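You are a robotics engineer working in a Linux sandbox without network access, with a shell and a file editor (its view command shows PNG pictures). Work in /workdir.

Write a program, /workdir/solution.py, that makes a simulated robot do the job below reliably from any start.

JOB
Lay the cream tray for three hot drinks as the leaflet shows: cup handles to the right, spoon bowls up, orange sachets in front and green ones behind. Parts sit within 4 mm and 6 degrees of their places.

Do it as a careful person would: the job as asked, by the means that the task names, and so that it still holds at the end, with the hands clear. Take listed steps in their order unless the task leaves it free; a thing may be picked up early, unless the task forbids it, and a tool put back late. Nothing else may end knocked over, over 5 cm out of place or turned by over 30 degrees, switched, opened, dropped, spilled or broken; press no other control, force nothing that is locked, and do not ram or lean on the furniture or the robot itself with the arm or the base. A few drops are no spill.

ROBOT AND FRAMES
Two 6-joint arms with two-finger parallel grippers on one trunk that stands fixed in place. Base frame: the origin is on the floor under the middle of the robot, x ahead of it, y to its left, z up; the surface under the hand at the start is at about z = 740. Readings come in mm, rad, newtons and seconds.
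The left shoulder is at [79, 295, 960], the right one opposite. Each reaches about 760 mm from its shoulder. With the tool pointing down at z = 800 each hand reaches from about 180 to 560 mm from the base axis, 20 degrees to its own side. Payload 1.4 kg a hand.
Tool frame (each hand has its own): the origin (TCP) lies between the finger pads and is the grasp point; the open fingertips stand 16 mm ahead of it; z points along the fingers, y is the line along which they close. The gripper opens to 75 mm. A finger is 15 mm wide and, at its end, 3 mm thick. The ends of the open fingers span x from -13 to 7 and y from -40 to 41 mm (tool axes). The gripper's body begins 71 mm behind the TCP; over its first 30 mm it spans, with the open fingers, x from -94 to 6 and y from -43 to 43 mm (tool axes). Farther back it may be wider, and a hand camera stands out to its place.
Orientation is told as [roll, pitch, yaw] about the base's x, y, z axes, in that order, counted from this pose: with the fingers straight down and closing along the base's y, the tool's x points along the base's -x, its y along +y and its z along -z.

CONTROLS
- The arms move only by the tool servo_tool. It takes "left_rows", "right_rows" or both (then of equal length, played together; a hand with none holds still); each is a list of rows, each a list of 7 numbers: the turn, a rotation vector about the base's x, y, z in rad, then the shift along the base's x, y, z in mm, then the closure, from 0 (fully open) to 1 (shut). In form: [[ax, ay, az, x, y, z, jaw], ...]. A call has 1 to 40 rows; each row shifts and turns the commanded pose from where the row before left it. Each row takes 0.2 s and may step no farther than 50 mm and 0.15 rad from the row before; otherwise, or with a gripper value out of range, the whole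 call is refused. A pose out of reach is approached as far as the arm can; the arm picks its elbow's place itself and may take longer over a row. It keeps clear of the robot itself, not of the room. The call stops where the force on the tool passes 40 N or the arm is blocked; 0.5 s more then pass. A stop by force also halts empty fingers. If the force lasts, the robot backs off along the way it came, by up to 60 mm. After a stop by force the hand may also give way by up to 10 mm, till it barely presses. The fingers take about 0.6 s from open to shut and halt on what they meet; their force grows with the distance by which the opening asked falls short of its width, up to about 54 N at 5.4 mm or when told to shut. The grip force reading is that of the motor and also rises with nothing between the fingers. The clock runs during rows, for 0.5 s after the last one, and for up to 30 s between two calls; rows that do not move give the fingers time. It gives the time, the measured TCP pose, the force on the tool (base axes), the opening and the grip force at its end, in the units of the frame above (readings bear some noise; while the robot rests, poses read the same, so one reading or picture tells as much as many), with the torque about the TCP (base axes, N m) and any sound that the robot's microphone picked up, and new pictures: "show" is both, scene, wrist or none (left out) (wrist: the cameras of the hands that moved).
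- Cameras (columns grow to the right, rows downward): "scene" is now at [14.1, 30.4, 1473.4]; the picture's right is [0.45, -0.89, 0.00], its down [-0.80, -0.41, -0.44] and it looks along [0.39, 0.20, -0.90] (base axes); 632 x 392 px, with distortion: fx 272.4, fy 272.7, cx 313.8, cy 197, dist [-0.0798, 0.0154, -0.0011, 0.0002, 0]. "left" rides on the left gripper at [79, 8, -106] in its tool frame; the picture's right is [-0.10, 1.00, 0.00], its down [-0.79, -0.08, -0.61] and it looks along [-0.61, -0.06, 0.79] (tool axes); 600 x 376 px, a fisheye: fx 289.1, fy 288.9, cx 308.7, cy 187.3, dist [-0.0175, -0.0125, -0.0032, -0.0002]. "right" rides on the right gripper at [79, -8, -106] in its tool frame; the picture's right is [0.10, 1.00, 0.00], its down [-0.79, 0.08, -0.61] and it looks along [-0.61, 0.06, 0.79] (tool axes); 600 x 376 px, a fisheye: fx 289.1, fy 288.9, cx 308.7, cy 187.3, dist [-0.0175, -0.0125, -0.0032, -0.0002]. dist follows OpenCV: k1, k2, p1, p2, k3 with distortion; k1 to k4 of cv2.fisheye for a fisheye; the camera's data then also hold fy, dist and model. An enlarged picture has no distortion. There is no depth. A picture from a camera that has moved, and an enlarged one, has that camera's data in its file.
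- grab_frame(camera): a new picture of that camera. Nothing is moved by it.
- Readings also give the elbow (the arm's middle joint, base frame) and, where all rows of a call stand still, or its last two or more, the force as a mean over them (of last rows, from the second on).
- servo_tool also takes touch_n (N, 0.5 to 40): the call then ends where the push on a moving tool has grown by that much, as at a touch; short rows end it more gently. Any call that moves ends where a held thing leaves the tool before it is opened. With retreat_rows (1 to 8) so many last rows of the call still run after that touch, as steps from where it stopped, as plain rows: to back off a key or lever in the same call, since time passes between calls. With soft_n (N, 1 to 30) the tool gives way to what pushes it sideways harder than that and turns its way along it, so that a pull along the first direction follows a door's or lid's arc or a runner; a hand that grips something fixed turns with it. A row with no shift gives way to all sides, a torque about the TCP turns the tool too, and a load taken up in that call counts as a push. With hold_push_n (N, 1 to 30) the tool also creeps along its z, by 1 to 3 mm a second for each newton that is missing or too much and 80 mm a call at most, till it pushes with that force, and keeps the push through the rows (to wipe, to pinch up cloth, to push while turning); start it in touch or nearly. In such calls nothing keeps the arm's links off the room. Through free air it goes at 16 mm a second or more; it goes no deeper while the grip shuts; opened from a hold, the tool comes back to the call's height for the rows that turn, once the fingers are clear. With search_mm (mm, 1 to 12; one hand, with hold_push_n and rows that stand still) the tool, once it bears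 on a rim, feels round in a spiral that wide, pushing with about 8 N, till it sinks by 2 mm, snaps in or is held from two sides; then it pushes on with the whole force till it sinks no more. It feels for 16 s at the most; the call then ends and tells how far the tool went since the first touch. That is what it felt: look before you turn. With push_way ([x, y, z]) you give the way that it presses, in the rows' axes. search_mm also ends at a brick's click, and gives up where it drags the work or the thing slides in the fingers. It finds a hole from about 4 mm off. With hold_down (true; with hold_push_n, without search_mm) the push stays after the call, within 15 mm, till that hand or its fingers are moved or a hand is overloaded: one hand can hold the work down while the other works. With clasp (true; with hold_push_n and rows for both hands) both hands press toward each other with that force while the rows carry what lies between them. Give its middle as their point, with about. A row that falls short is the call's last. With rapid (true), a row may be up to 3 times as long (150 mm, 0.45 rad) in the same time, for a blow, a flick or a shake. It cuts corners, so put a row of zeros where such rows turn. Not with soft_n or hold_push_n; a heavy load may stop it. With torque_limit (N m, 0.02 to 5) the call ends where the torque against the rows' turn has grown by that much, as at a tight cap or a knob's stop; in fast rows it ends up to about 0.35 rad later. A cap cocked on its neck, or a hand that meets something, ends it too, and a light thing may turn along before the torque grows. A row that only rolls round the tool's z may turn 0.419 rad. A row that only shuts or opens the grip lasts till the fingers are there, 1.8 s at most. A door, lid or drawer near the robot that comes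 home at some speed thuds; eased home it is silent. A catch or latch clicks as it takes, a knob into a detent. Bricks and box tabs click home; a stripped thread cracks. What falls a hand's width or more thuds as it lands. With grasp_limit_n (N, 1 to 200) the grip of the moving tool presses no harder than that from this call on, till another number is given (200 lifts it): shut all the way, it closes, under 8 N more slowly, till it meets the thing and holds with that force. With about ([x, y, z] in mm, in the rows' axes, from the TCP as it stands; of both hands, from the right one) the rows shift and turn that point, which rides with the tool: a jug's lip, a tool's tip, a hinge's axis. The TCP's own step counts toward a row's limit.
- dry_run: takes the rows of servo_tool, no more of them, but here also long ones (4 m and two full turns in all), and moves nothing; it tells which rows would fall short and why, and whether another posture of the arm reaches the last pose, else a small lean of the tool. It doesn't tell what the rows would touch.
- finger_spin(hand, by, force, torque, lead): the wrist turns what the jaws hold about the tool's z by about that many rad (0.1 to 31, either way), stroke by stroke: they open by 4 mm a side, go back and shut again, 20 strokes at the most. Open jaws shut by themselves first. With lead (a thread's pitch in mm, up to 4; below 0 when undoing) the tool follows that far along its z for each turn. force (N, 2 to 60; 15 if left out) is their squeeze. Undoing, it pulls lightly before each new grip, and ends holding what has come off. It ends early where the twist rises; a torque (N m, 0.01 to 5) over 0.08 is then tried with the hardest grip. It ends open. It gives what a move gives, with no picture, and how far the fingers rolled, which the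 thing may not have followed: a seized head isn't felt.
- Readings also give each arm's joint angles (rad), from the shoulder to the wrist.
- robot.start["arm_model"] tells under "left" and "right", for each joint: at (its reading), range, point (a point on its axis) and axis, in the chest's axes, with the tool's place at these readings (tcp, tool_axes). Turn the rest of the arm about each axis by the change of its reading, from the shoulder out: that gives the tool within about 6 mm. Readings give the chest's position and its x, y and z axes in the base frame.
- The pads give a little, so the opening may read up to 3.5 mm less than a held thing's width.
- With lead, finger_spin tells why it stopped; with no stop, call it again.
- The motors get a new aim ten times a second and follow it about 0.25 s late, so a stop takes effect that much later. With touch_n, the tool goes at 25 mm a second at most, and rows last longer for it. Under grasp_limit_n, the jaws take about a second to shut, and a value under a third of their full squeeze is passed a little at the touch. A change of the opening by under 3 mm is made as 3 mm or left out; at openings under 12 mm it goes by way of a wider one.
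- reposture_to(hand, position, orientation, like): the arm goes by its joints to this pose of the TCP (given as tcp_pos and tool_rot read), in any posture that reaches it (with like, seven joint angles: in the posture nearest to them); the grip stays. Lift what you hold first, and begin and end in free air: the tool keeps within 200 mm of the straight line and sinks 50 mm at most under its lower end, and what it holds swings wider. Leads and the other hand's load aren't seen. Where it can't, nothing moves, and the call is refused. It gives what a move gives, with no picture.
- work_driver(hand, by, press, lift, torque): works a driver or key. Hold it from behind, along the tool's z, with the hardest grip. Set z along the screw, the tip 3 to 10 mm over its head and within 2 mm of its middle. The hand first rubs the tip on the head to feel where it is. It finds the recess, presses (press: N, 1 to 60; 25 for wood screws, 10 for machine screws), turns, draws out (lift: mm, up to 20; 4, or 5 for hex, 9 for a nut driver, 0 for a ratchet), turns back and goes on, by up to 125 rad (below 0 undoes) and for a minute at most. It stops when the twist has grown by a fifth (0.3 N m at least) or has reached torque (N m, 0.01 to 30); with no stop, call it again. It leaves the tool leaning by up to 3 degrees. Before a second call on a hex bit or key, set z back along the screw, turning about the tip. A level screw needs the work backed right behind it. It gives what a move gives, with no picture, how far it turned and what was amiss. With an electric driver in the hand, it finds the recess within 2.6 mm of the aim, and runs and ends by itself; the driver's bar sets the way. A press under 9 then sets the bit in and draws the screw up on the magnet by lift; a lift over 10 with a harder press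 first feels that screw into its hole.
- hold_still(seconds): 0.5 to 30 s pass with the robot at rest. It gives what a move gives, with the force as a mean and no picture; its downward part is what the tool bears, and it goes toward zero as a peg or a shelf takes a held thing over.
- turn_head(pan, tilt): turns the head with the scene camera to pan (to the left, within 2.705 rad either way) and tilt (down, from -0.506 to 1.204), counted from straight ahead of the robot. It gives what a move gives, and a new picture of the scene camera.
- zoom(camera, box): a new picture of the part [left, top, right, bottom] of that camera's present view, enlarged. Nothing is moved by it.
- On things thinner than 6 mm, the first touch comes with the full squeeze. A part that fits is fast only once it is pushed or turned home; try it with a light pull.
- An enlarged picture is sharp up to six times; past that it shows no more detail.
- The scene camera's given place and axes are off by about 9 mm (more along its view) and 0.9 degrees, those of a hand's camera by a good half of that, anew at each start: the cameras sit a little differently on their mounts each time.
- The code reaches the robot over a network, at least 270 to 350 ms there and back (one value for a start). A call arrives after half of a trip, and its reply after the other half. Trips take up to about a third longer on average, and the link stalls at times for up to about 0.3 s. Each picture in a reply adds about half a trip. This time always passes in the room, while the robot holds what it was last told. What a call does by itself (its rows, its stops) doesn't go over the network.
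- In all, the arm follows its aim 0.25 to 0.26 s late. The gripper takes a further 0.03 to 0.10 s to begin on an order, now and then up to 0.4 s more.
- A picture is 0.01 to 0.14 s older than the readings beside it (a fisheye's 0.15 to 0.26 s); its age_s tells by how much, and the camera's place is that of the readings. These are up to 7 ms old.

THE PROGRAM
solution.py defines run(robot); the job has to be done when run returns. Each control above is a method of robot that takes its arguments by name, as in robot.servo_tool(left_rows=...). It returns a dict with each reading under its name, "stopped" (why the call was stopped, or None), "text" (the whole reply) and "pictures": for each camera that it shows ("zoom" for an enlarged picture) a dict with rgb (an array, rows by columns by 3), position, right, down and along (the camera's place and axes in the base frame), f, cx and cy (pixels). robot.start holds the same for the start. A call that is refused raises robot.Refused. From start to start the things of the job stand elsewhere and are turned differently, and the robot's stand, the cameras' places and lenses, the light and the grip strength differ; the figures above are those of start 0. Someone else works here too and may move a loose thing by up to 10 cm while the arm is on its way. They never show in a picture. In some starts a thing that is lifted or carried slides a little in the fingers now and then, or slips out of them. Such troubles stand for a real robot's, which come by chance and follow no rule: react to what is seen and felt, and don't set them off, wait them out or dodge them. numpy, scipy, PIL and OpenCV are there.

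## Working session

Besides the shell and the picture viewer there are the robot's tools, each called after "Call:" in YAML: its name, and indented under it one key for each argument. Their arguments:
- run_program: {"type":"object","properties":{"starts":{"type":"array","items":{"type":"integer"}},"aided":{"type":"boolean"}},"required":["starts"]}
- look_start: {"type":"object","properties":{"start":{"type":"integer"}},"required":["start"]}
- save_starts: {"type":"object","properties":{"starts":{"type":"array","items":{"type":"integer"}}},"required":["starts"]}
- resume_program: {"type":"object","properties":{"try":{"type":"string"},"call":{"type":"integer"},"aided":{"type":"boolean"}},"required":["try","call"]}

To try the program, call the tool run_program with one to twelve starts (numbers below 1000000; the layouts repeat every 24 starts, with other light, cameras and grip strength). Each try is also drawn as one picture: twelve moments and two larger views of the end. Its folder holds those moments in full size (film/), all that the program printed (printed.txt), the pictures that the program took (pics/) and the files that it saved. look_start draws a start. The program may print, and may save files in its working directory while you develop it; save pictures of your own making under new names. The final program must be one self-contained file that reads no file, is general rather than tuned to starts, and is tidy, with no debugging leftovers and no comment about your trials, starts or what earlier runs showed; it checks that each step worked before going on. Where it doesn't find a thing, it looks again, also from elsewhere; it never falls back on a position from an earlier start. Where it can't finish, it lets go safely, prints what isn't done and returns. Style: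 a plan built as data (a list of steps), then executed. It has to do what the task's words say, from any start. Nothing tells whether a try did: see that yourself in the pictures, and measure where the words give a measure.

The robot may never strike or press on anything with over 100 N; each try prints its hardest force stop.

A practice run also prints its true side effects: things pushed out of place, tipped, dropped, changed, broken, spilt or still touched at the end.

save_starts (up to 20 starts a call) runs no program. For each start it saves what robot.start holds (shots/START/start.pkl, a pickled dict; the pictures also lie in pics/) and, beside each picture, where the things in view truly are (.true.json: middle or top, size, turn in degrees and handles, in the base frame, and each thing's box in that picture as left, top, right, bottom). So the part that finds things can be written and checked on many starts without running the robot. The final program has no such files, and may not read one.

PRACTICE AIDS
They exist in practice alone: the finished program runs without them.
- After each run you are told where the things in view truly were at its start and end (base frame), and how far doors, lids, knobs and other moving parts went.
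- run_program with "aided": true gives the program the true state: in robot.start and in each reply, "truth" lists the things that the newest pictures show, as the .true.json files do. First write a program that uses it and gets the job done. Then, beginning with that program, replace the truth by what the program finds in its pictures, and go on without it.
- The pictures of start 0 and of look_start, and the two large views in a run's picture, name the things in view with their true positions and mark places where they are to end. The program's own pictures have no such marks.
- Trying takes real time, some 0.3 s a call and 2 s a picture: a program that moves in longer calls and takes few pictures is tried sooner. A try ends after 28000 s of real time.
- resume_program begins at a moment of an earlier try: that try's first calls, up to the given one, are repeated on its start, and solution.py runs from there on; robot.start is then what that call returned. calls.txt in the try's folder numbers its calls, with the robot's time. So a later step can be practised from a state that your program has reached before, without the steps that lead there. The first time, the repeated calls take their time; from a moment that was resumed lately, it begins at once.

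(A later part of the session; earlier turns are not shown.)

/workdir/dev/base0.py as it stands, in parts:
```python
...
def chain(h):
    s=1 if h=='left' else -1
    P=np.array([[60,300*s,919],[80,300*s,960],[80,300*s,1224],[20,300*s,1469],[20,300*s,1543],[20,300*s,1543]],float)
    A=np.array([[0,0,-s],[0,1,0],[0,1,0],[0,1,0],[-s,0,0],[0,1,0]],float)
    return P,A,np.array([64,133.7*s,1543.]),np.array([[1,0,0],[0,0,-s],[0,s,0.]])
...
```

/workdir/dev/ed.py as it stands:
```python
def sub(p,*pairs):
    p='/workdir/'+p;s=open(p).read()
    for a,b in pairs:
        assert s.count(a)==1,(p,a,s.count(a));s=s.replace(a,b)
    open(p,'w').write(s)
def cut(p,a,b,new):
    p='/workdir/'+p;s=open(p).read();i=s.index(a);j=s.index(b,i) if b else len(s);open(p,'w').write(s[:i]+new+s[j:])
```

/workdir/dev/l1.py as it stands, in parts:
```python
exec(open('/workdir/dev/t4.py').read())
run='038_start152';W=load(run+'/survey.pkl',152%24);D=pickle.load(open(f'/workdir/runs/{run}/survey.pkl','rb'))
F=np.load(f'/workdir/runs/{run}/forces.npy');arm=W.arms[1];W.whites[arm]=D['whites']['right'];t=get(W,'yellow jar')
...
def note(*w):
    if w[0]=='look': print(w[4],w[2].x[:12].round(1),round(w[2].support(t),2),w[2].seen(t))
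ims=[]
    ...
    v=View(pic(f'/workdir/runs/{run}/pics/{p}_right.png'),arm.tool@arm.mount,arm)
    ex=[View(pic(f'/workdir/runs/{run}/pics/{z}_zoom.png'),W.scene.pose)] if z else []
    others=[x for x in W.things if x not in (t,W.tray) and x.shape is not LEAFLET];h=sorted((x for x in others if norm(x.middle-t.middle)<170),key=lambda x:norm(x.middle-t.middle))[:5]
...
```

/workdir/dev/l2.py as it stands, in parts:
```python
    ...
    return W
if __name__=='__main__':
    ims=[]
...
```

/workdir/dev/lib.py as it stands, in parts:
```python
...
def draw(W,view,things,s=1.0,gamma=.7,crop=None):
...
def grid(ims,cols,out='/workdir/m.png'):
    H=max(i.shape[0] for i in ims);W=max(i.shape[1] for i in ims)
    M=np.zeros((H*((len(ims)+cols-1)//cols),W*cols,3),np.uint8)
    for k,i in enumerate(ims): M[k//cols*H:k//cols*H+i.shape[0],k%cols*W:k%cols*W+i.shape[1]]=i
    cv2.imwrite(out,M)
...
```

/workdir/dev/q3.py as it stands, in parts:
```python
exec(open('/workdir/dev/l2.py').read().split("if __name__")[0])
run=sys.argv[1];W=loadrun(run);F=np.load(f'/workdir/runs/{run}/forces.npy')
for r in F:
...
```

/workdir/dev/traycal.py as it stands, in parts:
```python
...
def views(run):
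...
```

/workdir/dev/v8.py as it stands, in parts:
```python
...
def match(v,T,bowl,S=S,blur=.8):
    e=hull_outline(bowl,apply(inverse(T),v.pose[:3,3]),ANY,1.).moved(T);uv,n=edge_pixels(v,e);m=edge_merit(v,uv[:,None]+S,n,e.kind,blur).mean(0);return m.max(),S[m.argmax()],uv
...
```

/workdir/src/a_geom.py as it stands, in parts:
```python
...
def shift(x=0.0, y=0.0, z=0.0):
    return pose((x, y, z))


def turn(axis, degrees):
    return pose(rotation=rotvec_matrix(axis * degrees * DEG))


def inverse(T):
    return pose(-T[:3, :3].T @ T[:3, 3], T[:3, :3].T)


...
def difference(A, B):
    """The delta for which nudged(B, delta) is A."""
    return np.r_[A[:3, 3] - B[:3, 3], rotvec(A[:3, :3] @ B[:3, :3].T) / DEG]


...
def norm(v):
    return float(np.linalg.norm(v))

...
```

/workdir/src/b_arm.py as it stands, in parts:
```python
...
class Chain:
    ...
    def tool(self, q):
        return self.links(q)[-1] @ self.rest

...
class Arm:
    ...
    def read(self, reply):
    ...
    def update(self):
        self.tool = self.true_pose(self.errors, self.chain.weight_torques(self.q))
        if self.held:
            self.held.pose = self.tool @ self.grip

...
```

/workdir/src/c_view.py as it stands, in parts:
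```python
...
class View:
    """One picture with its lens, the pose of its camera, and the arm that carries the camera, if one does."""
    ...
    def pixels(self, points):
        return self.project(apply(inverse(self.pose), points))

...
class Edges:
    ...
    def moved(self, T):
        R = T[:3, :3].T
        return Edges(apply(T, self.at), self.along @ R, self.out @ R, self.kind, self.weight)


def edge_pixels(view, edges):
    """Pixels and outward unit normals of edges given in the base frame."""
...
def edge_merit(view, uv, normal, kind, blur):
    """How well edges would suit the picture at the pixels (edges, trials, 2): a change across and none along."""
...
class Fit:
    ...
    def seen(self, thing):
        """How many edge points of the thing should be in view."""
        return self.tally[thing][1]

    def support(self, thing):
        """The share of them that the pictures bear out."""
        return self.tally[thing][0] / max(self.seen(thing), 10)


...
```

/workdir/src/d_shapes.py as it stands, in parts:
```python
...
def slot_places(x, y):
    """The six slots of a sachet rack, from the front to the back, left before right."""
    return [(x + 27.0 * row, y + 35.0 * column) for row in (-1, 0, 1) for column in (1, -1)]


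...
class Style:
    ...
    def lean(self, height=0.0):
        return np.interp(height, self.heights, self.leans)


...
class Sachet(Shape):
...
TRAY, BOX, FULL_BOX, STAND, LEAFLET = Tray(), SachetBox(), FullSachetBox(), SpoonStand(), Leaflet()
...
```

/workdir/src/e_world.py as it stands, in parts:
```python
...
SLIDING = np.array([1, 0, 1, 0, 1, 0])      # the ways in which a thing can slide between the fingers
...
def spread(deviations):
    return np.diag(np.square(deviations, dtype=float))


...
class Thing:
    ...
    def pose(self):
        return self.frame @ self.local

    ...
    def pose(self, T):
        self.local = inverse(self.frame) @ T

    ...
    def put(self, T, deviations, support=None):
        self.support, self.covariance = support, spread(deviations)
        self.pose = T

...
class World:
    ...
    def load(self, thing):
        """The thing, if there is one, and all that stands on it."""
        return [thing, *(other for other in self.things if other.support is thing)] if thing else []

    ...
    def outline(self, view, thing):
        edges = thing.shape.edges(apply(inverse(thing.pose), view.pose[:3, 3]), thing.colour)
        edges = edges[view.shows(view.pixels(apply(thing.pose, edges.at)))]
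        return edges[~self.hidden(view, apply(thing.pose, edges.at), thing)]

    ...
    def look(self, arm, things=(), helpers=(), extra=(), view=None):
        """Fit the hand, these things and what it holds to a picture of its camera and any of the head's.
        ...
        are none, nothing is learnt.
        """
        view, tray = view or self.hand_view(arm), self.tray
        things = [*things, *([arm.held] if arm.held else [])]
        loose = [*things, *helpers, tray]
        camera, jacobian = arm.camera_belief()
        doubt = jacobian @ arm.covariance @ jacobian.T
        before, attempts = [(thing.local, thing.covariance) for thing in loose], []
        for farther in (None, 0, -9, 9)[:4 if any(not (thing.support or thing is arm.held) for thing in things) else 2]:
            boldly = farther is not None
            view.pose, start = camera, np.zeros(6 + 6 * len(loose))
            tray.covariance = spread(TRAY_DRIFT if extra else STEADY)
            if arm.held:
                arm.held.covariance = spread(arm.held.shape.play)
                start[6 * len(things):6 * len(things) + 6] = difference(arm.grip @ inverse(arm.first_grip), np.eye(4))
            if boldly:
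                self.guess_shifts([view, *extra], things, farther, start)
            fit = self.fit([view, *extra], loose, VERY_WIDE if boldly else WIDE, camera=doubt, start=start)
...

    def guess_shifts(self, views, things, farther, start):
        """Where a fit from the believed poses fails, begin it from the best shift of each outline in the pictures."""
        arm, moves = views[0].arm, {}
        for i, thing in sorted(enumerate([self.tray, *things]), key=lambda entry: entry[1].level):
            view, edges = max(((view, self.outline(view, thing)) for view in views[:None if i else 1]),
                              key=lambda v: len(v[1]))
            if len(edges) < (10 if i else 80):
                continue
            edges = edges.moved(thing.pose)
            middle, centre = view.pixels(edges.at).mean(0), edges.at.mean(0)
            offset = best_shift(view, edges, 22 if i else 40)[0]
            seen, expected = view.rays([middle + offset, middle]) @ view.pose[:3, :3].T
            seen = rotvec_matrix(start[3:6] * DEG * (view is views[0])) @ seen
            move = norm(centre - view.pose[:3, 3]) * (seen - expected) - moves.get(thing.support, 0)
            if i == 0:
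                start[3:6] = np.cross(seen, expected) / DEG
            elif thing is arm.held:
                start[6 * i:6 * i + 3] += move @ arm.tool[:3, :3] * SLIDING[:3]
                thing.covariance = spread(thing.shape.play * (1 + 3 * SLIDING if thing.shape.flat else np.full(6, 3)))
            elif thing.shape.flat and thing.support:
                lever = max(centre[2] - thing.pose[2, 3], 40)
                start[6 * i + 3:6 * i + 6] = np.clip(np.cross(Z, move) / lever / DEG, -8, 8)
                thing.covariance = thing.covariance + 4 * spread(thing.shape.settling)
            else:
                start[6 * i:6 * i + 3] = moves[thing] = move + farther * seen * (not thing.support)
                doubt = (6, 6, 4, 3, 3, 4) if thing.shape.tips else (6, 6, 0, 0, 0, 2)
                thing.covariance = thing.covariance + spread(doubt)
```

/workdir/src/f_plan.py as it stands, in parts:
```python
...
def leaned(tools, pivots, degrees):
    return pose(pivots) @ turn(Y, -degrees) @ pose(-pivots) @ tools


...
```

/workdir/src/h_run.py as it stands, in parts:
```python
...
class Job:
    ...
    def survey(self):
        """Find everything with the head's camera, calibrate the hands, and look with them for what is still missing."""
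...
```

```bash
cd /workdir; cat > dev/p1.py <<'EOF'
exec(open('/workdir/dev/l2.py').read().split("if __name__")[0])
run='043_start211';F=np.load(f'/workdir/runs/{run}/forces.npy')
W=load(run+'/survey.pkl',211%24);D=pickle.load(open(f'/workdir/runs/{run}/survey.pkl','rb'))
for a in W.arms: W.whites[a]=D['whites'].get(a.name,200.)
arm=W.arms[0]
def at(call):
    r=F[F[:,0]==call][0];arm.q=np.delete(r[2:9],2);arm.reading=arm.chain.tool(arm.q);arm.width=5.6;arm.update()
at(89)
t=[x for x in W.things if x.name=='green sachet'][0]
seat=W.tray.pose@shift(*slot_places(*TRAY.RACK)[5],TRAY.FLOOR)
t.put(shift(z=35.9)@leaned(seat,seat[:3,3],Sachet.styles[2].lean(35.9)),t.shape.play)
arm.held=t;arm.grip=arm.first_grip=G=inverse(arm.tool)@t.pose;print(inverse(G)[:3,3])
def note(*w):
    if w[0]=='look': print(w[4],w[2].x[6:12].round(1),round(w[2].support(t),2),w[2].seen(t))
ims=[]
for call,p,z in ((83,107,109),(110,138,139),(128,159,160),(140,172,173)):
    at(call)
    v=View(pic(f'/workdir/runs/{run}/pics/{p}_left.png'),arm.tool@arm.mount,arm)
    ex=[View(pic(f'/workdir/runs/{run}/pics/{z}_zoom.png'),W.scene.pose)]
    if call==140 and not os.environ.get('KEEP'): arm.grip=arm.first_grip=G0;arm.update()
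    G0=arm.first_grip
    t0=time.time();print(W.look(arm,[],[],ex,v),difference(arm.grip@inverse(G),np.eye(4)),time.time()-t0)
    ims.append(draw(W,ex[0],[t],2,crop=(t.middle,200)))
grid(ims,4)
EOF
cat > dev/e.py <<'EOF'
exec(open('ed.py').read())
sub('src/e_world.py',
("""            view, edges = max(((view, self.outline(view, thing)) for view in views[:None if i else 1]),
                              key=lambda v: len(v[1]))
            if len(edges) < (10 if i else 80):
                continue
""","""            view, edges = max(((view, self.outline(view, thing)) for view in views[:None if i else 1]),
                              key=lambda v: len(v[1]))
            if len(edges) < (10 if i else 80):
                continue
            if thing is arm.held and thing.shape.flat and farther:
                start[6 * i:6 * i + 6] = self.guess_pivot(views, arm)
                continue
"""),
("""    def guess_shifts(self, views, things, farther, start):""",
'''    def guess_pivot(self, views, arm):
        """How a flat thing has most likely pivoted and slid between the fingers."""
        thing, trials = arm.held, []
        slides = np.array([(x, 0, z) for x, z in product(np.arange(-14, 14.1, 1.4), repeat=2)])
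        for angle in np.arange(-70, 70.1, 2.5):
            thing.pose, merit = arm.tool @ turn(Y, angle) @ arm.first_grip, np.zeros(len(slides))
            for view in views:
                edges = self.outline(view, thing).moved(thing.pose)
                if len(edges):
                    uv = view.pixels(edges.at[:, None] + slides @ arm.tool[:3, :3].T)
                    suits = edge_merit(view, uv, edge_pixels(view, edges)[1], edges.kind, 1.2)
                    merit += edges.weight @ np.tanh(suits / 0.3)
            trials.append((merit.max(), *slides[merit.argmax()], 0, angle, 0))
        note("  pivots", *[np.round(trial, 1) for trial in sorted(trials)[-6:]])
        thing.covariance = spread(thing.shape.play * (1 + 15 * SLIDING))
        return max(trials)[1:]

    def guess_shifts(self, views, things, farther, start):'''),
("""        for farther in (None, 0, -9, 9)[:4 if any(not (thing.support or thing is arm.held) for thing in things) else 2]:
""","""        standing_free = any(not (thing.support or thing is arm.held) for thing in things)
        for farther in (None, 0, -9, 9)[:4 if standing_free else 3 if arm.held and arm.held.shape.flat else 2]:
"""))
EOF
cd dev; python3 e.py; sed -i "s/    if w\[0\]=='look'/    if w[0]=='  pivots': print(*w[1:],sep='\\\\n')\n    if w[0]=='look'/" p1.py; python3 p1.py; grep -n "def gradient" -A16 ../src/c_view.py
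```

```text
[-1.83  0.03 67.93]
1 [-0.  -0.   0.3  0.  -0.  -0. ] 0.88 57.0
[] [-0.03 -0.01  0.33  0.   -0.02 -0.03] 0.25333285331726074
2 [  4.7  -0.    3.5  -0.  -10.1   0. ] 0.86 63.0
[] [  4.63  -0.01   3.82  -0.01 -10.09   0.03] 0.7562990188598633
[17.9 -4.2  0.   7.   0.  35.   0. ]
[18.2 -1.4  0.   5.6  0.  22.5  0. ]
[19.8 -2.8  0.   8.4  0.  32.5  0. ]
[23.5 -4.2  0.   8.4  0.  30.   0. ]
[23.9 -2.8  0.   5.6  0.  25.   0. ]
[27.2 -2.8  0.   7.   0.  27.5  0. ]
3 [-4.2 -0.   6.5  0.  27.3  0. ] 0.76 63.0
[] [ 1.71 -0.    7.77  0.01 17.2   0.02] 1.8699965476989746
[20.8 -5.6  0.   8.4  0.  35.   0. ]
[22.5 -5.6  0.   8.4  0.  32.5  0. ]
[23.8 -2.8  0.   5.6  0.  22.5  0. ]
[29.1 -4.2  0.   5.6  0.  25.   0. ]
[29.9 -5.6  0.   8.4  0.  30.   0. ]
[30.3 -5.6  0.   7.   0.  27.5  0. ]
3 [-5.  -0.   7.8  0.  26.8  0. ] 0.84 68.0
[] [ 0.81  0.    9.15  0.01 16.71  0.03] 1.7877821922302246
58:    def gradient(self, kind, blur):
59-        """For each pixel the way in which an edge of this kind would face outward; its length tends to 1."""
60-        if (kind, blur) not in self.gradients:
61-            image = cv2.GaussianBlur(self.rgb, (0, 0), blur) + 10
62-            light = image.sum(-1, keepdims=True)
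63-            if kind in (ANY, WHITE):
64-                planes = np.log(image) / 2
65-            elif kind in (DARK, BLACK, BRIGHT):
66-                planes = np.log(light) / (-2 if kind == BRIGHT else 2)
67-            else:
68-                planes = -(image @ HUES[kind])[..., None] / light
69-            g = np.stack(np.gradient(planes, axis=(1, 0)), -1) * 3 * blur
70-            length = np.linalg.norm(g, axis=-1, keepdims=True)
71-            strongest = length.argmax(2)[:, :, None]
72-            directions = np.take_along_axis(g / (0.05 + length), strongest, 2)
73-            self.gradients[kind, blur] = directions[:, :, 0].astype(np.float32)
74-        return self.gradients[kind, blur]
```

View /workdir/m.png

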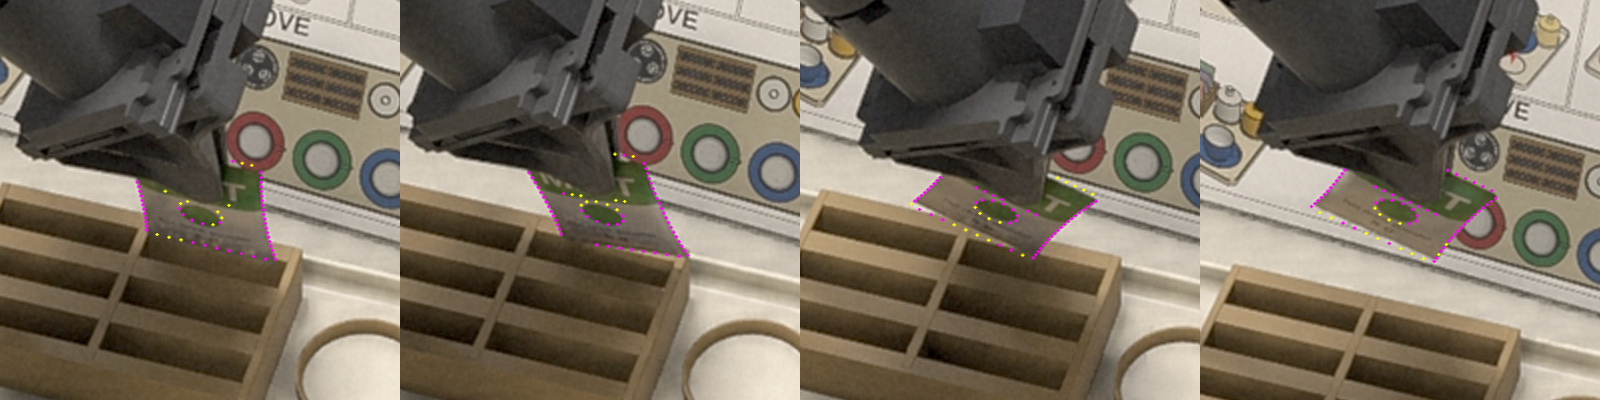

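```bash
cd /workdir; python3 - <<'EOF'
import glob,re,collections
import numpy as np
cnt=collections.Counter();low=[];big=[];retry=collections.Counter();tot=collections.Counter()
for d in sorted(glob.glob('runs/03[5-9]_start*')+glob.glob('runs/04*_start*')):
    try: L=open(d+'/log.txt').read().splitlines()
    except: continue
    held=False;cur=None;n0=0
    for l in L:
        if l.startswith('====='): cur=l.split()[1:3];cur=cur[1] if not cur[1].isdigit() else cur[0];held=False
        if l.startswith('  width'): held=True
        if l.startswith('  put cost'): n0=0
        if l.startswith('  released') or l.startswith('TROUBLE'): held=False
        if l.startswith('  lower 0'):
            n0+=1;tot[cur]+=n0==1
            if n0==2: retry[cur]+=1
        m=re.match(r'  lower (\d+\.\d+) \[([^\]]*)\]',l)
        if m:
            a=np.array(m[2].split(),float)
            if np.linalg.norm(a[3:])>3.0 or np.linalg.norm(a[:2])>3.5: big.append((d[5:],cur,n0,a))
        if held and l.startswith('L') and cur in('sachet','spoon'):
            m=re.findall(r'(\w+) (\d\.\d+)/(\d+) \[',l)
            if m:
                q,s=float(m[-1][1]),int(m[-1][2])
                if s>=10:
                    cnt[cur]+=1
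                    if q<=0.65: low.append((d[5:],l[:8],m[-1]))
print(cnt,retry,tot);print(*low,sep='\n');print(*big,sep='\n')
EOF
```

```text
Counter({'spoon': 495, 'sachet': 373}) Counter({'sachet': 8, 'spoon': 2, 'jar': 2, 'lid': 1}) Counter({'sachet': 182, 'spoon': 98, 'cup': 50, 'saucer': 48, 'jar': 39, 'lid': 38, 'holder': 28})
('035_start103', 'L214! c1', ('sspo', '0.59', '17'))
('035_start104', 'L105! c6', ('sspo', '0.57', '56'))
('035_start109', 'L079 c51', ('psac', '0.65', '69'))
('035_start109', 'L116! c7', ('sspo', '0.65', '99'))
('035_start109', 'L118! c7', ('sspo', '0.51', '51'))
('035_start109', 'L392 c23', ('sspo', '0.65', '23'))
('035_start109', 'L453! c2', ('sspo', '0.63', '19'))
('035_start143', 'L104! c6', ('sspo', '0.65', '20'))
('036_start145', 'L119 c74', ('sspo', '0.65', '23'))
('040_start175', 'L033! c1', ('sspo', '0.64', '25'))
('040_start175', 'L035! c2', ('sspo', '0.62', '88'))
('041_start177', 'L020! c1', ('gsac', '0.64', '74'))
('041_start177', 'L021! c1', ('gsac', '0.56', '136'))
('041_start185', 'L020! c1', ('gsac', '0.60', '73'))
('041_start185', 'L021! c1', ('gsac', '0.56', '134'))
('043_start211', 'L019! c1', ('gsac', '0.37', '67'))
('043_start211', 'L034! c3', ('gsac', '0.53', '64'))
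('035_start103', 'sachet', 0, array([ 2.6, -3.2,  3.2, -3.9, -0.6,  0.1]))
('035_start103', 'holder', 0, array([ 6.1,  0.2,  4.7,  0.1, -1.5, -0.7]))
('035_start103', 'spoon', 0, array([ 8.3, -0.5, -0.9,  0.4, -3.1, -0.5]))
('035_start103', 'spoon', 0, array([-6.9,  0.5, -4.2, -0.2,  3. ,  1.1]))
('035_start103', 'spoon', 0, array([ 4.6,  4.4, -0.1, -0.2, -0.7,  1.7]))
('035_start103', 'jar', 0, array([ 6.4,  1.5, -4.1,  0.4, -0.8, -0.8]))
('035_start103', 'jar', 0, array([ 5.8, -2. , -1.8, -1.1, -1.2, -0.9]))
('035_start103', 'lid', 0, array([ 4.3, -4. , -4.2, -0.8, -0.5,  0.6]))
('035_start103', 'saucer', 0, array([ 4. , -2.9, -0.1, -1.3, -1.1,  0.8]))
('035_start103', 'saucer', 0, array([ 5. ,  0.3, -0.7, -0.9, -1.7,  0.7]))
('035_start103', 'saucer', 0, array([ 5.3,  2.4, -1.9, -0.3, -1.6,  0.3]))
('035_start103', 'spoon', 0, array([ 2.1,  4.6, -2.5,  1. , -1. ,  0.4]))
('035_start104', 'holder', 0, array([ 7.3,  0.8,  2.5,  0.5, -1.5,  0.6]))
('035_start109', 'holder', 0, array([ 3.9, -4. ,  4. , -0.4, -1.6, -0.9]))
('035_start109', 'spoon', 0, array([ 5.5, -1.2,  2. ,  0.3, -2.2, -1.9]))
('035_start109', 'spoon', 0, array([-2.5,  3.8,  1.6,  0.6,  0. ,  0.3]))
('035_start109', 'spoon', 0, array([-5. ,  0.3, -4.3, -0.2,  0.9, -0.4]))
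('035_start109', 'spoon', 0, array([ 1.1,  5. , -2.2,  0.5, -1.6,  1.7]))
('035_start109', 'spoon', 1, array([-3.1,  2.2, -2.2,  0.6,  1.3, -0. ]))
('035_start109', 'spoon', 0, array([-4.7, -1.6, -6.8, -0.6,  1.2, -0.6]))
('035_start109', 'jar', 0, array([ 4.6, -4.2, -5.7, -1.6, -1. , -1.3]))
('035_start109', 'jar', 2, array([-5.9,  7.1, -3.4,  5.7,  5.1,  0.7]))
('035_start109', 'lid', 0, array([ 3.9,  2.4, -6.4, -0.3, -0.7,  0.3]))
('035_start109', 'lid', 0, array([ 1.9, -4.8, -4. , -1.2,  0. , -0.8]))
('035_start109', 'saucer', 0, array([ 6. , -3. , -2.6, -0.4, -2.1,  0.6]))
('035_start109', 'saucer', 0, array([-0.2,  4. , -1.7,  0.8, -0.2,  0.2]))
('035_start109', 'spoon', 0, array([ 1.7,  5.1, -2.5,  0.5, -0.3,  0.5]))
('035_start109', 'spoon', 0, array([ 2.6, -4.5, -4.8, -1. , -0.9, -0.9]))
('035_start109', 'spoon', 0, array([-4. ,  1.2, -0.4,  0.6,  1.1,  0.2]))
('035_start109', 'spoon', 0, array([ 1.4, -3.3, -5.3, -1.2, -0.3, -0.9]))
('035_start109', 'spoon', 0, array([ 3.6, -2.2, -6.3, -0.8, -0.4, -0.6]))
('035_start109', 'spoon', 0, array([-0.2,  4.2, -6.4,  0.5, -0.3,  0.1]))
('035_start109', 'spoon', 0, array([ 5.1, -0.2, -4.8, -0.2, -0.9, -0.1]))
('035_start109', 'spoon', 0, array([ 9.6, -1.3, -6.5, -0.5, -1.5, -0.1]))
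('035_start124', 'sachet', 0, array([-2.8,  3.2, -0.2,  0.8,  0.1,  0.1]))
('035_start124', 'sachet', 0, array([ 1.9,  3.4, -0.4,  0.4, -0.8, -0. ]))
('035_start124', 'holder', 0, array([ 5.4, -5.4,  5.5,  0. , -1.7, -1.1]))
('035_start124', 'spoon', 0, array([ 3.4, -1.7, -2.9,  1.3,  0. , -1.4]))
('035_start124', 'spoon', 0, array([ 5. , -3.3,  3.6, -0. , -1.1,  0.6]))
('035_start128', 'sachet', 0, array([ 2.4, -2.6,  1.6, -2. , -0.6,  0.1]))
('035_start128', 'sachet', 0, array([ 2.8,  2.4,  0.6,  0.5, -0.8,  0.1]))
('035_start128', 'sachet', 1, array([-1.2,  5.7, -2.9,  5.5,  0.3, -0. ]))
('035_start128', 'sachet', 0, array([ 3.8,  0.5,  2.5,  0.3, -0.8, -0.3]))
('035_start128', 'holder', 0, array([ 5.8,  0. ,  4.4,  0.2, -1.5,  0.9]))
('035_start128', 'spoon', 0, array([ 5. ,  0.5,  4.6, -0.4, -1.4,  1.7]))
('035_start128', 'spoon', 0, array([ 3.4, -1.5,  1.6, -0.2, -0.7,  0.3]))
('035_start128', 'jar', 0, array([ 3.5, -0.1, -1.7,  1. , -0.1, -0.6]))
('035_start128', 'lid', 0, array([ 1.8,  3.6, -1.1,  0.8, -0.2, -0.3]))
('035_start128', 'lid', 0, array([-1.9, -3.4, -1.2, -0.4,  0.8,  0.5]))
('035_start128', 'saucer', 0, array([ 3.9, -3.4,  1.1, -0.4, -0.9,  0.7]))
('035_start128', 'saucer', 0, array([ 1.8, -3.5,  3.3, -1.5,  0. ,  0.6]))
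('035_start128', 'saucer', 0, array([ 3.4, -4.3,  2. , -0.9, -1.5,  0.4]))
('035_start143', 'sachet', 0, array([-4.9, -2.3, -4.4, -0.4,  0.6, -0.2]))
('035_start143', 'sachet', 0, array([-4.5, -3.8, -1.6, -0.1,  0.5, -0.7]))
('035_start143', 'holder', 0, array([ 5.3, -2. ,  5.9,  0.5, -1.7, -1.2]))
('035_start143', 'spoon', 0, array([ 4.7,  2.6,  0.9, -0.1, -1.2,  0.9]))
('035_start143', 'spoon', 0, array([ 2.4,  4.6, -1.4,  1. , -1.2,  0.3]))
('035_start143', 'spoon', 0, array([ 3.5, -2.7, -0.9, -1. , -0.4, -0.1]))
('035_start143', 'spoon', 0, array([-1.7,  3.2, -2. ,  0.9,  0.7, -0.7]))
('035_start143', 'jar', 0, array([ 6.5,  2.3,  2.1,  0.1,  1.2, -1.2]))
('035_start143', 'jar', 0, array([-1.1,  3.4, -0.2,  0.7,  0.8,  0.3]))
('035_start143', 'lid', 0, array([ 2.4, -6. , -4.5, -0.7,  0.1,  0.5]))
('035_start143', 'lid', 0, array([ 3.9,  0.4, -1.5,  0.7,  0.8,  1. ]))
('035_start143', 'saucer', 0, array([ 7.2, -3.7, -0.9, -0. , -0.8,  0.7]))
('035_start143', 'saucer', 0, array([ 3.5, -2.6,  0.9, -0.5, -1.6, -0.6]))
('035_start143', 'saucer', 0, array([ 5.4, -2.9,  0.3, -0.3, -1. ,  0.3]))
('035_start145', 'holder', 0, array([ 4.6, -1.5,  4.5,  0. , -1.8, -1.1]))
('035_start150', 'sachet', 0, array([ 3.5, -0.3, -0.3,  0.1, -0.8,  0.1]))
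('035_start150', 'sachet', 0, array([ 3.6,  2. , -0.8,  0.2, -1. ,  0.2]))
('035_start150', 'spoon', 0, array([-1.5,  5.6, -3.2,  1.3, -0.4, -0.1]))
('035_start150', 'jar', 0, array([-1.7,  5.5, -1.3,  0.5,  0.3, -0.3]))
('035_start150', 'lid', 0, array([-3.7,  0.2, -8.1, -0.3,  0.6,  0.8]))
('035_start150', 'saucer', 0, array([ 1.1, -3.6, -3.9, -0.8, -0.9,  0.7]))
('035_start150', 'saucer', 0, array([ 0.7, -1.3, -0.6, -1.5, -2.5,  1.1]))
('035_start150', 'saucer', 0, array([-2.7, -3. ,  0.8, -1.9,  0. ,  0.4]))
('035_start150', 'spoon', 0, array([-5.3,  0.5, -6.9, -0.2,  0.9, -1.8]))
('036_start104', 'sachet', 0, array([ 1.9, -3.4,  1.4, -2.8, -0.8,  0.1]))
('036_start104', 'sachet', 0, array([ 1. ,  3.5, -0.7,  0.8, -0.7,  0.1]))
('036_start104', 'holder', 0, array([ 3.8, -0.5,  4.6,  0. , -1.2,  1.1]))
('036_start104', 'jar', 0, array([ 4.2,  0.9, -3.6,  0. , -0.5, -0.4]))
('036_start104', 'jar', 0, array([ 0.2,  7.6, -2.8,  0.7,  0.2, -0.3]))
('036_start104', 'lid', 0, array([ 4.7,  1.8, -3.5,  0.5, -0.5, -0.6]))
('036_start104', 'saucer', 0, array([ 3.3, -2.9, -0.8, -0.3, -0.5, -0.4]))
('036_start104', 'saucer', 0, array([ 2.4, -3.9,  3.3, -1.5, -0.7,  0.5]))
('036_start104', 'saucer', 0, array([ 2.9, -2.7,  2.7, -1.4, -1.5,  0.2]))
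('036_start104', 'spoon', 0, array([ 2.4,  5. , -1.1,  2.3, -1. , -0.1]))
('036_start109', 'sachet', 0, array([ 5. ,  0.2,  0.5,  0.1, -0.9,  0.2]))
('036_start109', 'holder', 0, array([ 1.4, -3.8,  4.3, -0.3, -1.5, -1.1]))
('036_start109', 'spoon', 0, array([ 1.4, -5.9, -2.4, -1.1, -0.8, -0.7]))
('036_start109', 'jar', 0, array([ 3.3, -6.5, -2.5, -1.2, -0.9, -0.8]))
('036_start109', 'jar', 0, array([ 2.4,  5.1, -1.6,  0.4,  0. ,  0.7]))
('036_start109', 'saucer', 0, array([ 5.7, -6. ,  0.5, -0.5, -1.6,  0.6]))
('036_start109', 'saucer', 0, array([ 0.3, -5.7, -1. , -1.2, -0.6,  0.1]))
('036_start124', 'sachet', 0, array([ 4.2,  1. , -0.6,  0.7, -1.4,  0.6]))
('036_start124', 'sachet', 0, array([-4.5,  1.3, -1.9,  0.6,  0.3, -0.2]))
('036_start124', 'sachet', 0, array([-3.4, -1.3,  1. , -0.2,  0.3, -0.8]))
('036_start124', 'holder', 0, array([ 4.4, -2.2,  2.5, -0. , -1.4, -1.2]))
('036_start124', 'spoon', 0, array([ 2.9, -4.6, -0.9, -1. , -0. , -0.9]))
('036_start124', 'spoon', 0, array([-0.8,  4.3, -2.5,  1.1,  0.5, -0.7]))
('036_start124', 'spoon', 0, array([ 4.7, -0.2,  0.3, -0.6, -1.8,  0.1]))
('036_start124', 'spoon', 0, array([-2.5,  3.4, -0.1,  1.8,  1.5, -0.2]))
('036_start124', 'jar', 0, array([ 6.9, -3.3, -5.6, -0.5, -0.8, -0.5]))
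('036_start124', 'jar', 0, array([ 7. ,  2.7,  0.5,  1. , -0.8,  0.8]))
('036_start124', 'lid', 0, array([ 2.7, -3.1, -5.8, -0.7, -0.3, -1. ]))
('036_start124', 'lid', 0, array([ 5.1,  3.4, -6.4,  0. , -0.1,  1. ]))
('036_start124', 'saucer', 0, array([ 5.4, -2.7, -1.8, -0.6, -0.6,  0.5]))
('036_start124', 'saucer', 0, array([ 2.1, -3.9,  0.2, -0.6, -1.9, -0.6]))
('036_start145', 'sachet', 0, array([ 1.7,  3.9,  0.2,  0.9, -0.9, -0.6]))
('036_start145', 'holder', 0, array([ 7.6, -3.7,  5.1,  0.1, -1.3, -1.1]))
('036_start145', 'spoon', 0, array([ 5.3,  4.1, -0.9,  0.8, -0.2, -1.3]))
('036_start145', 'spoon', 0, array([ 4.1, -0.3,  1.5, -0.2,  0.2,  0.8]))
('036_start145', 'spoon', 0, array([ 8.2, -1.4,  4.8, -0.9, -1.2, -0.1]))
('036_start145', 'jar', 0, array([ 6.1, -0.4, -0.6, -0.5, -0.5, -0.6]))
('036_start145', 'jar', 0, array([ 3.6,  3.2,  0.3,  0.8, -0.9,  0.9]))
('036_start145', 'lid', 0, array([ 8. ,  2.5, -1.2, -0. , -0.7,  0.9]))
('036_start145', 'lid', 0, array([ 6. ,  0.7, -1.8, -0.1,  0. ,  0.8]))
('036_start145', 'saucer', 0, array([ 9.9,  2. ,  1.9,  0.2, -2.5,  2.2]))
('036_start145', 'saucer', 0, array([ 6.2,  1.4, -0.7, -0.2, -1. ,  0.6]))
('037_start133', 'sachet', 0, array([ 4.7, -0.1,  1.1, -0. , -0.8,  0. ]))
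('038_start152', 'jar', 0, array([ 3.5, -6.2, -0.2, -0.3, -0.4,  1. ]))
('038_start154', 'jar', 0, array([ 5.7, -0.7, -0.4, -0.8, -0. , -1.3]))
('038_start154', 'jar', 0, array([ 3.9,  4.9, -0.4,  1. , -0.4,  0.6]))
('038_start154', 'lid', 0, array([ 4.5,  2.1, -0.9,  0.2,  0.3, -0.9]))
('038_start159', 'jar', 0, array([ 7.8,  6.2, -0.3,  1.2, -2.3,  0.1]))
('038_start163', 'jar', 0, array([ 4.5,  1.9, -3.3,  0.1,  0. ,  0.2]))
('038_start163', 'jar', 0, array([ 7.4,  3.6, -0.2,  0.7, -1.6,  0.1]))
('038_start163', 'lid', 0, array([-1.6, -3.7, -3.1, -0.6,  0.5, -0.4]))
('038_start163', 'lid', 0, array([-0.3,  1.4, -0.9,  1.7,  3.1,  0.3]))
('038_start163', 'lid', 0, array([ 1. ,  1.2, -2.3,  1.6,  3.2, -0.7]))
('038_start163', 'lid', 0, array([ 3.6, -1.8,  1.5, -0.5, -0.8,  0. ]))
('039_start156', 'spoon', 0, array([-3.7, -3.8, -5.9,  0.1,  0.9, -1.3]))
('039_start156', 'spoon', 0, array([ 8.6, -0.5, -4.2,  0.9, -0.6, -0.6]))
('039_start161', 'holder', 0, array([ 6.3,  5.7,  9.5,  1.6, -1.7, -0.2]))
('039_start161', 'holder', 0, array([ 9.4,  1.2,  7.8,  1.4, -2.3, -2.2]))
('039_start161', 'spoon', 0, array([ 4. , -6. ,  1.3, -0.9, -0.6, -0.3]))
('039_start161', 'spoon', 0, array([ 5.6, -0.8, -7.8, -0.8, -2. , -0.8]))
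('039_start161', 'spoon', 0, array([-2.1,  3.3, -0.8,  1. ,  1.8,  0.7]))
('039_start161', 'spoon', 0, array([ 6.3, -2.6, -2.8,  0.6, -1.2,  0.2]))
('039_start161', 'spoon', 0, array([  9.5,  -4.4, -10.8,   0.4,  -2. ,  -2.7]))
('039_start161', 'spoon', 0, array([  5.5,  -1.6, -10.5,   0.6,  -0.1,  -1. ]))
('039_start165', 'holder', 0, array([ 4. , -2.1,  0.2,  0.1, -1. , -0.5]))
('039_start170', 'holder', 0, array([ 14.5,  12.1, -10.1,   8.5,  -9.2,  -3.7]))
('040_start172', 'holder', 0, array([ 4.6, -1.8,  4.8, -0.1, -1.4, -1. ]))
('040_start172', 'spoon', 0, array([-4.3, -6.7, -1.2, -1.4,  0.5, -1.1]))
('040_start172', 'spoon', 0, array([ 1.8, -5.7, -0.6,  0.1,  0.4, -0.6]))
('040_start172', 'spoon', 0, array([ 5.3, -5.3,  3.8, -1.1, -0.9, -1.1]))
('040_start175', 'holder', 0, array([ 8. , -0.4,  6.5,  0.6, -1.8, -0.9]))
('040_start176', 'holder', 0, array([ 5.4,  1.8,  4.6,  0.3, -1.3,  0.8]))
('042_start200', 'sachet', 0, array([ 3.1, -2.5, -1.6, -0.2, -0.3, -0.4]))
('042_start200', 'sachet', 0, array([ 3.1,  2.3, -0.5,  0.6, -0.7, -0. ]))
('042_start200', 'holder', 0, array([ 6.5,  2.4,  4.2,  0.5, -1.6,  1.2]))
('042_start200', 'spoon', 0, array([ 5.8,  0.5,  3.7, -0.4, -1. ,  2.5]))
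('042_start200', 'spoon', 0, array([ 4.7,  0. ,  4.1, -0.3, -0.7,  0.9]))
('042_start200', 'jar', 0, array([ 2. ,  4.4,  0.7,  0.9, -0.2, -0.6]))
('042_start200', 'lid', 0, array([ 1.2, -3.7, -0.5, -0.5,  0.8,  0.5]))
('042_start200', 'saucer', 0, array([ 4.7, -5.4,  0.9,  0.1, -1. ,  0.9]))
('042_start200', 'saucer', 0, array([ 3.1, -7. ,  2.9, -1.5, -0.4,  0.6]))
('042_start200', 'saucer', 0, array([ 3.7, -7. ,  4. , -0.8, -1.4,  0.3]))
('042_start202', 'sachet', 0, array([ 4.9,  0.1,  1.3,  0.1, -1.1,  0.2]))
('042_start202', 'sachet', 0, array([-6.1,  0.7, -0.7, -0.3, -0.3, -0.9]))
('042_start202', 'spoon', 0, array([-0.4,  4.7, -1.5,  1.2, -0.2,  1.2]))
('042_start202', 'spoon', 0, array([-1.7,  3.2, -0.4, -0.4, -0.5,  0.5]))
('042_start202', 'spoon', 0, array([-4.8,  2.6, -6.1, -0.2,  0.4, -0.9]))
('042_start205', 'sachet', 0, array([ 5.3, -0.3,  0.9, -0.1, -1.1, -0.1]))
('042_start205', 'sachet', 0, array([ 4. , -3.1, -0.9, -0.5, -0.3, -1.1]))
('042_start205', 'sachet', 0, array([ 3.7,  0.5, -1.1, -0.3, -0.8,  0.3]))
('042_start205', 'holder', 0, array([ 4.8,  1.2,  0.1,  0.5, -0.7,  0.5]))
('042_start205', 'spoon', 0, array([-3.4, -3.1, -0.6, -0.6,  0.7,  0.3]))
('042_start205', 'spoon', 0, array([ 0.3,  4. , -0.5,  1.3,  0.1, -0.5]))
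('042_start205', 'spoon', 0, array([ 2.5,  4.1,  4.1,  0.6, -0.3,  0.6]))
('042_start205', 'lid', 0, array([ 0.8, -3.9, -2.2, -1. ,  0.5, -0.9]))
('042_start205', 'saucer', 0, array([ 3.4, -2.8,  0.9, -0.3, -0.6,  0.4]))
('042_start205', 'saucer', 0, array([ 3.6, -0.7,  1.1,  0.2, -0.6,  0.2]))
('042_start207', 'spoon', 0, array([-0.7,  7.4,  1.2,  0.6,  0.3,  1.7]))
('042_start207', 'spoon', 0, array([ 2. ,  3.6,  4.1, -0.1,  0.1,  1. ]))
('042_start207', 'spoon', 0, array([ 6.4,  5.8,  5. ,  0.2, -1.8,  1.5]))
('042_start207', 'spoon', 0, array([-3.4,  3.4, -0.9,  0.3,  2.1,  0.1]))
('042_start207', 'spoon', 0, array([ 4. ,  2.2,  5. , -0.1, -0.2, -1.1]))
('042_start207', 'jar', 0, array([ 1.9,  3. ,  3.8, -0.1,  1.2, -0.4]))
('042_start207', 'jar', 0, array([ 5.5,  5.6,  1.8,  1.2, -1.1,  0.4]))
('042_start207', 'saucer', 0, array([ 3.9,  0.8,  4.8, -1.4, -1. , -0. ]))
('042_start207', 'saucer', 0, array([ 4.3, -0.8,  7.9, -0.7, -1.7, -0.4]))
('043_start211', 'sachet', 1, array([-5.9, 11. ,  3. ,  9.4,  0.5,  1.8]))
('043_start211', 'sachet', 0, array([-3. , 14.4, -0.8,  4.5,  0.3,  0.9]))
('043_start211', 'sachet', 1, array([-3.2,  2.6, -1.6,  0.7,  1.2, -0.1]))
('043_start211', 'sachet', 2, array([-4.4, -9.3,  4.9, -4.4,  0.2, -0.7]))
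('043_start211', 'sachet', 1, array([  0.9, -10.3,  -4. ,  -4.6,   0.7,  -1. ]))
('043_start213', 'sachet', 0, array([ 3. ,  2.3,  0.4,  1. , -0.8,  0.6]))
('043_start214', 'sachet', 0, array([ 3.6,  0.5,  0.4,  0. , -1.4, -0. ]))
('043_start214', 'spoon', 0, array([-1.3,  4.5, -0.8,  1.3,  0.5, -0.1]))
('043_start216', 'cup', 0, array([ 2. , -1.8, -0.7, -0.7, -1.7, -2.9]))
```

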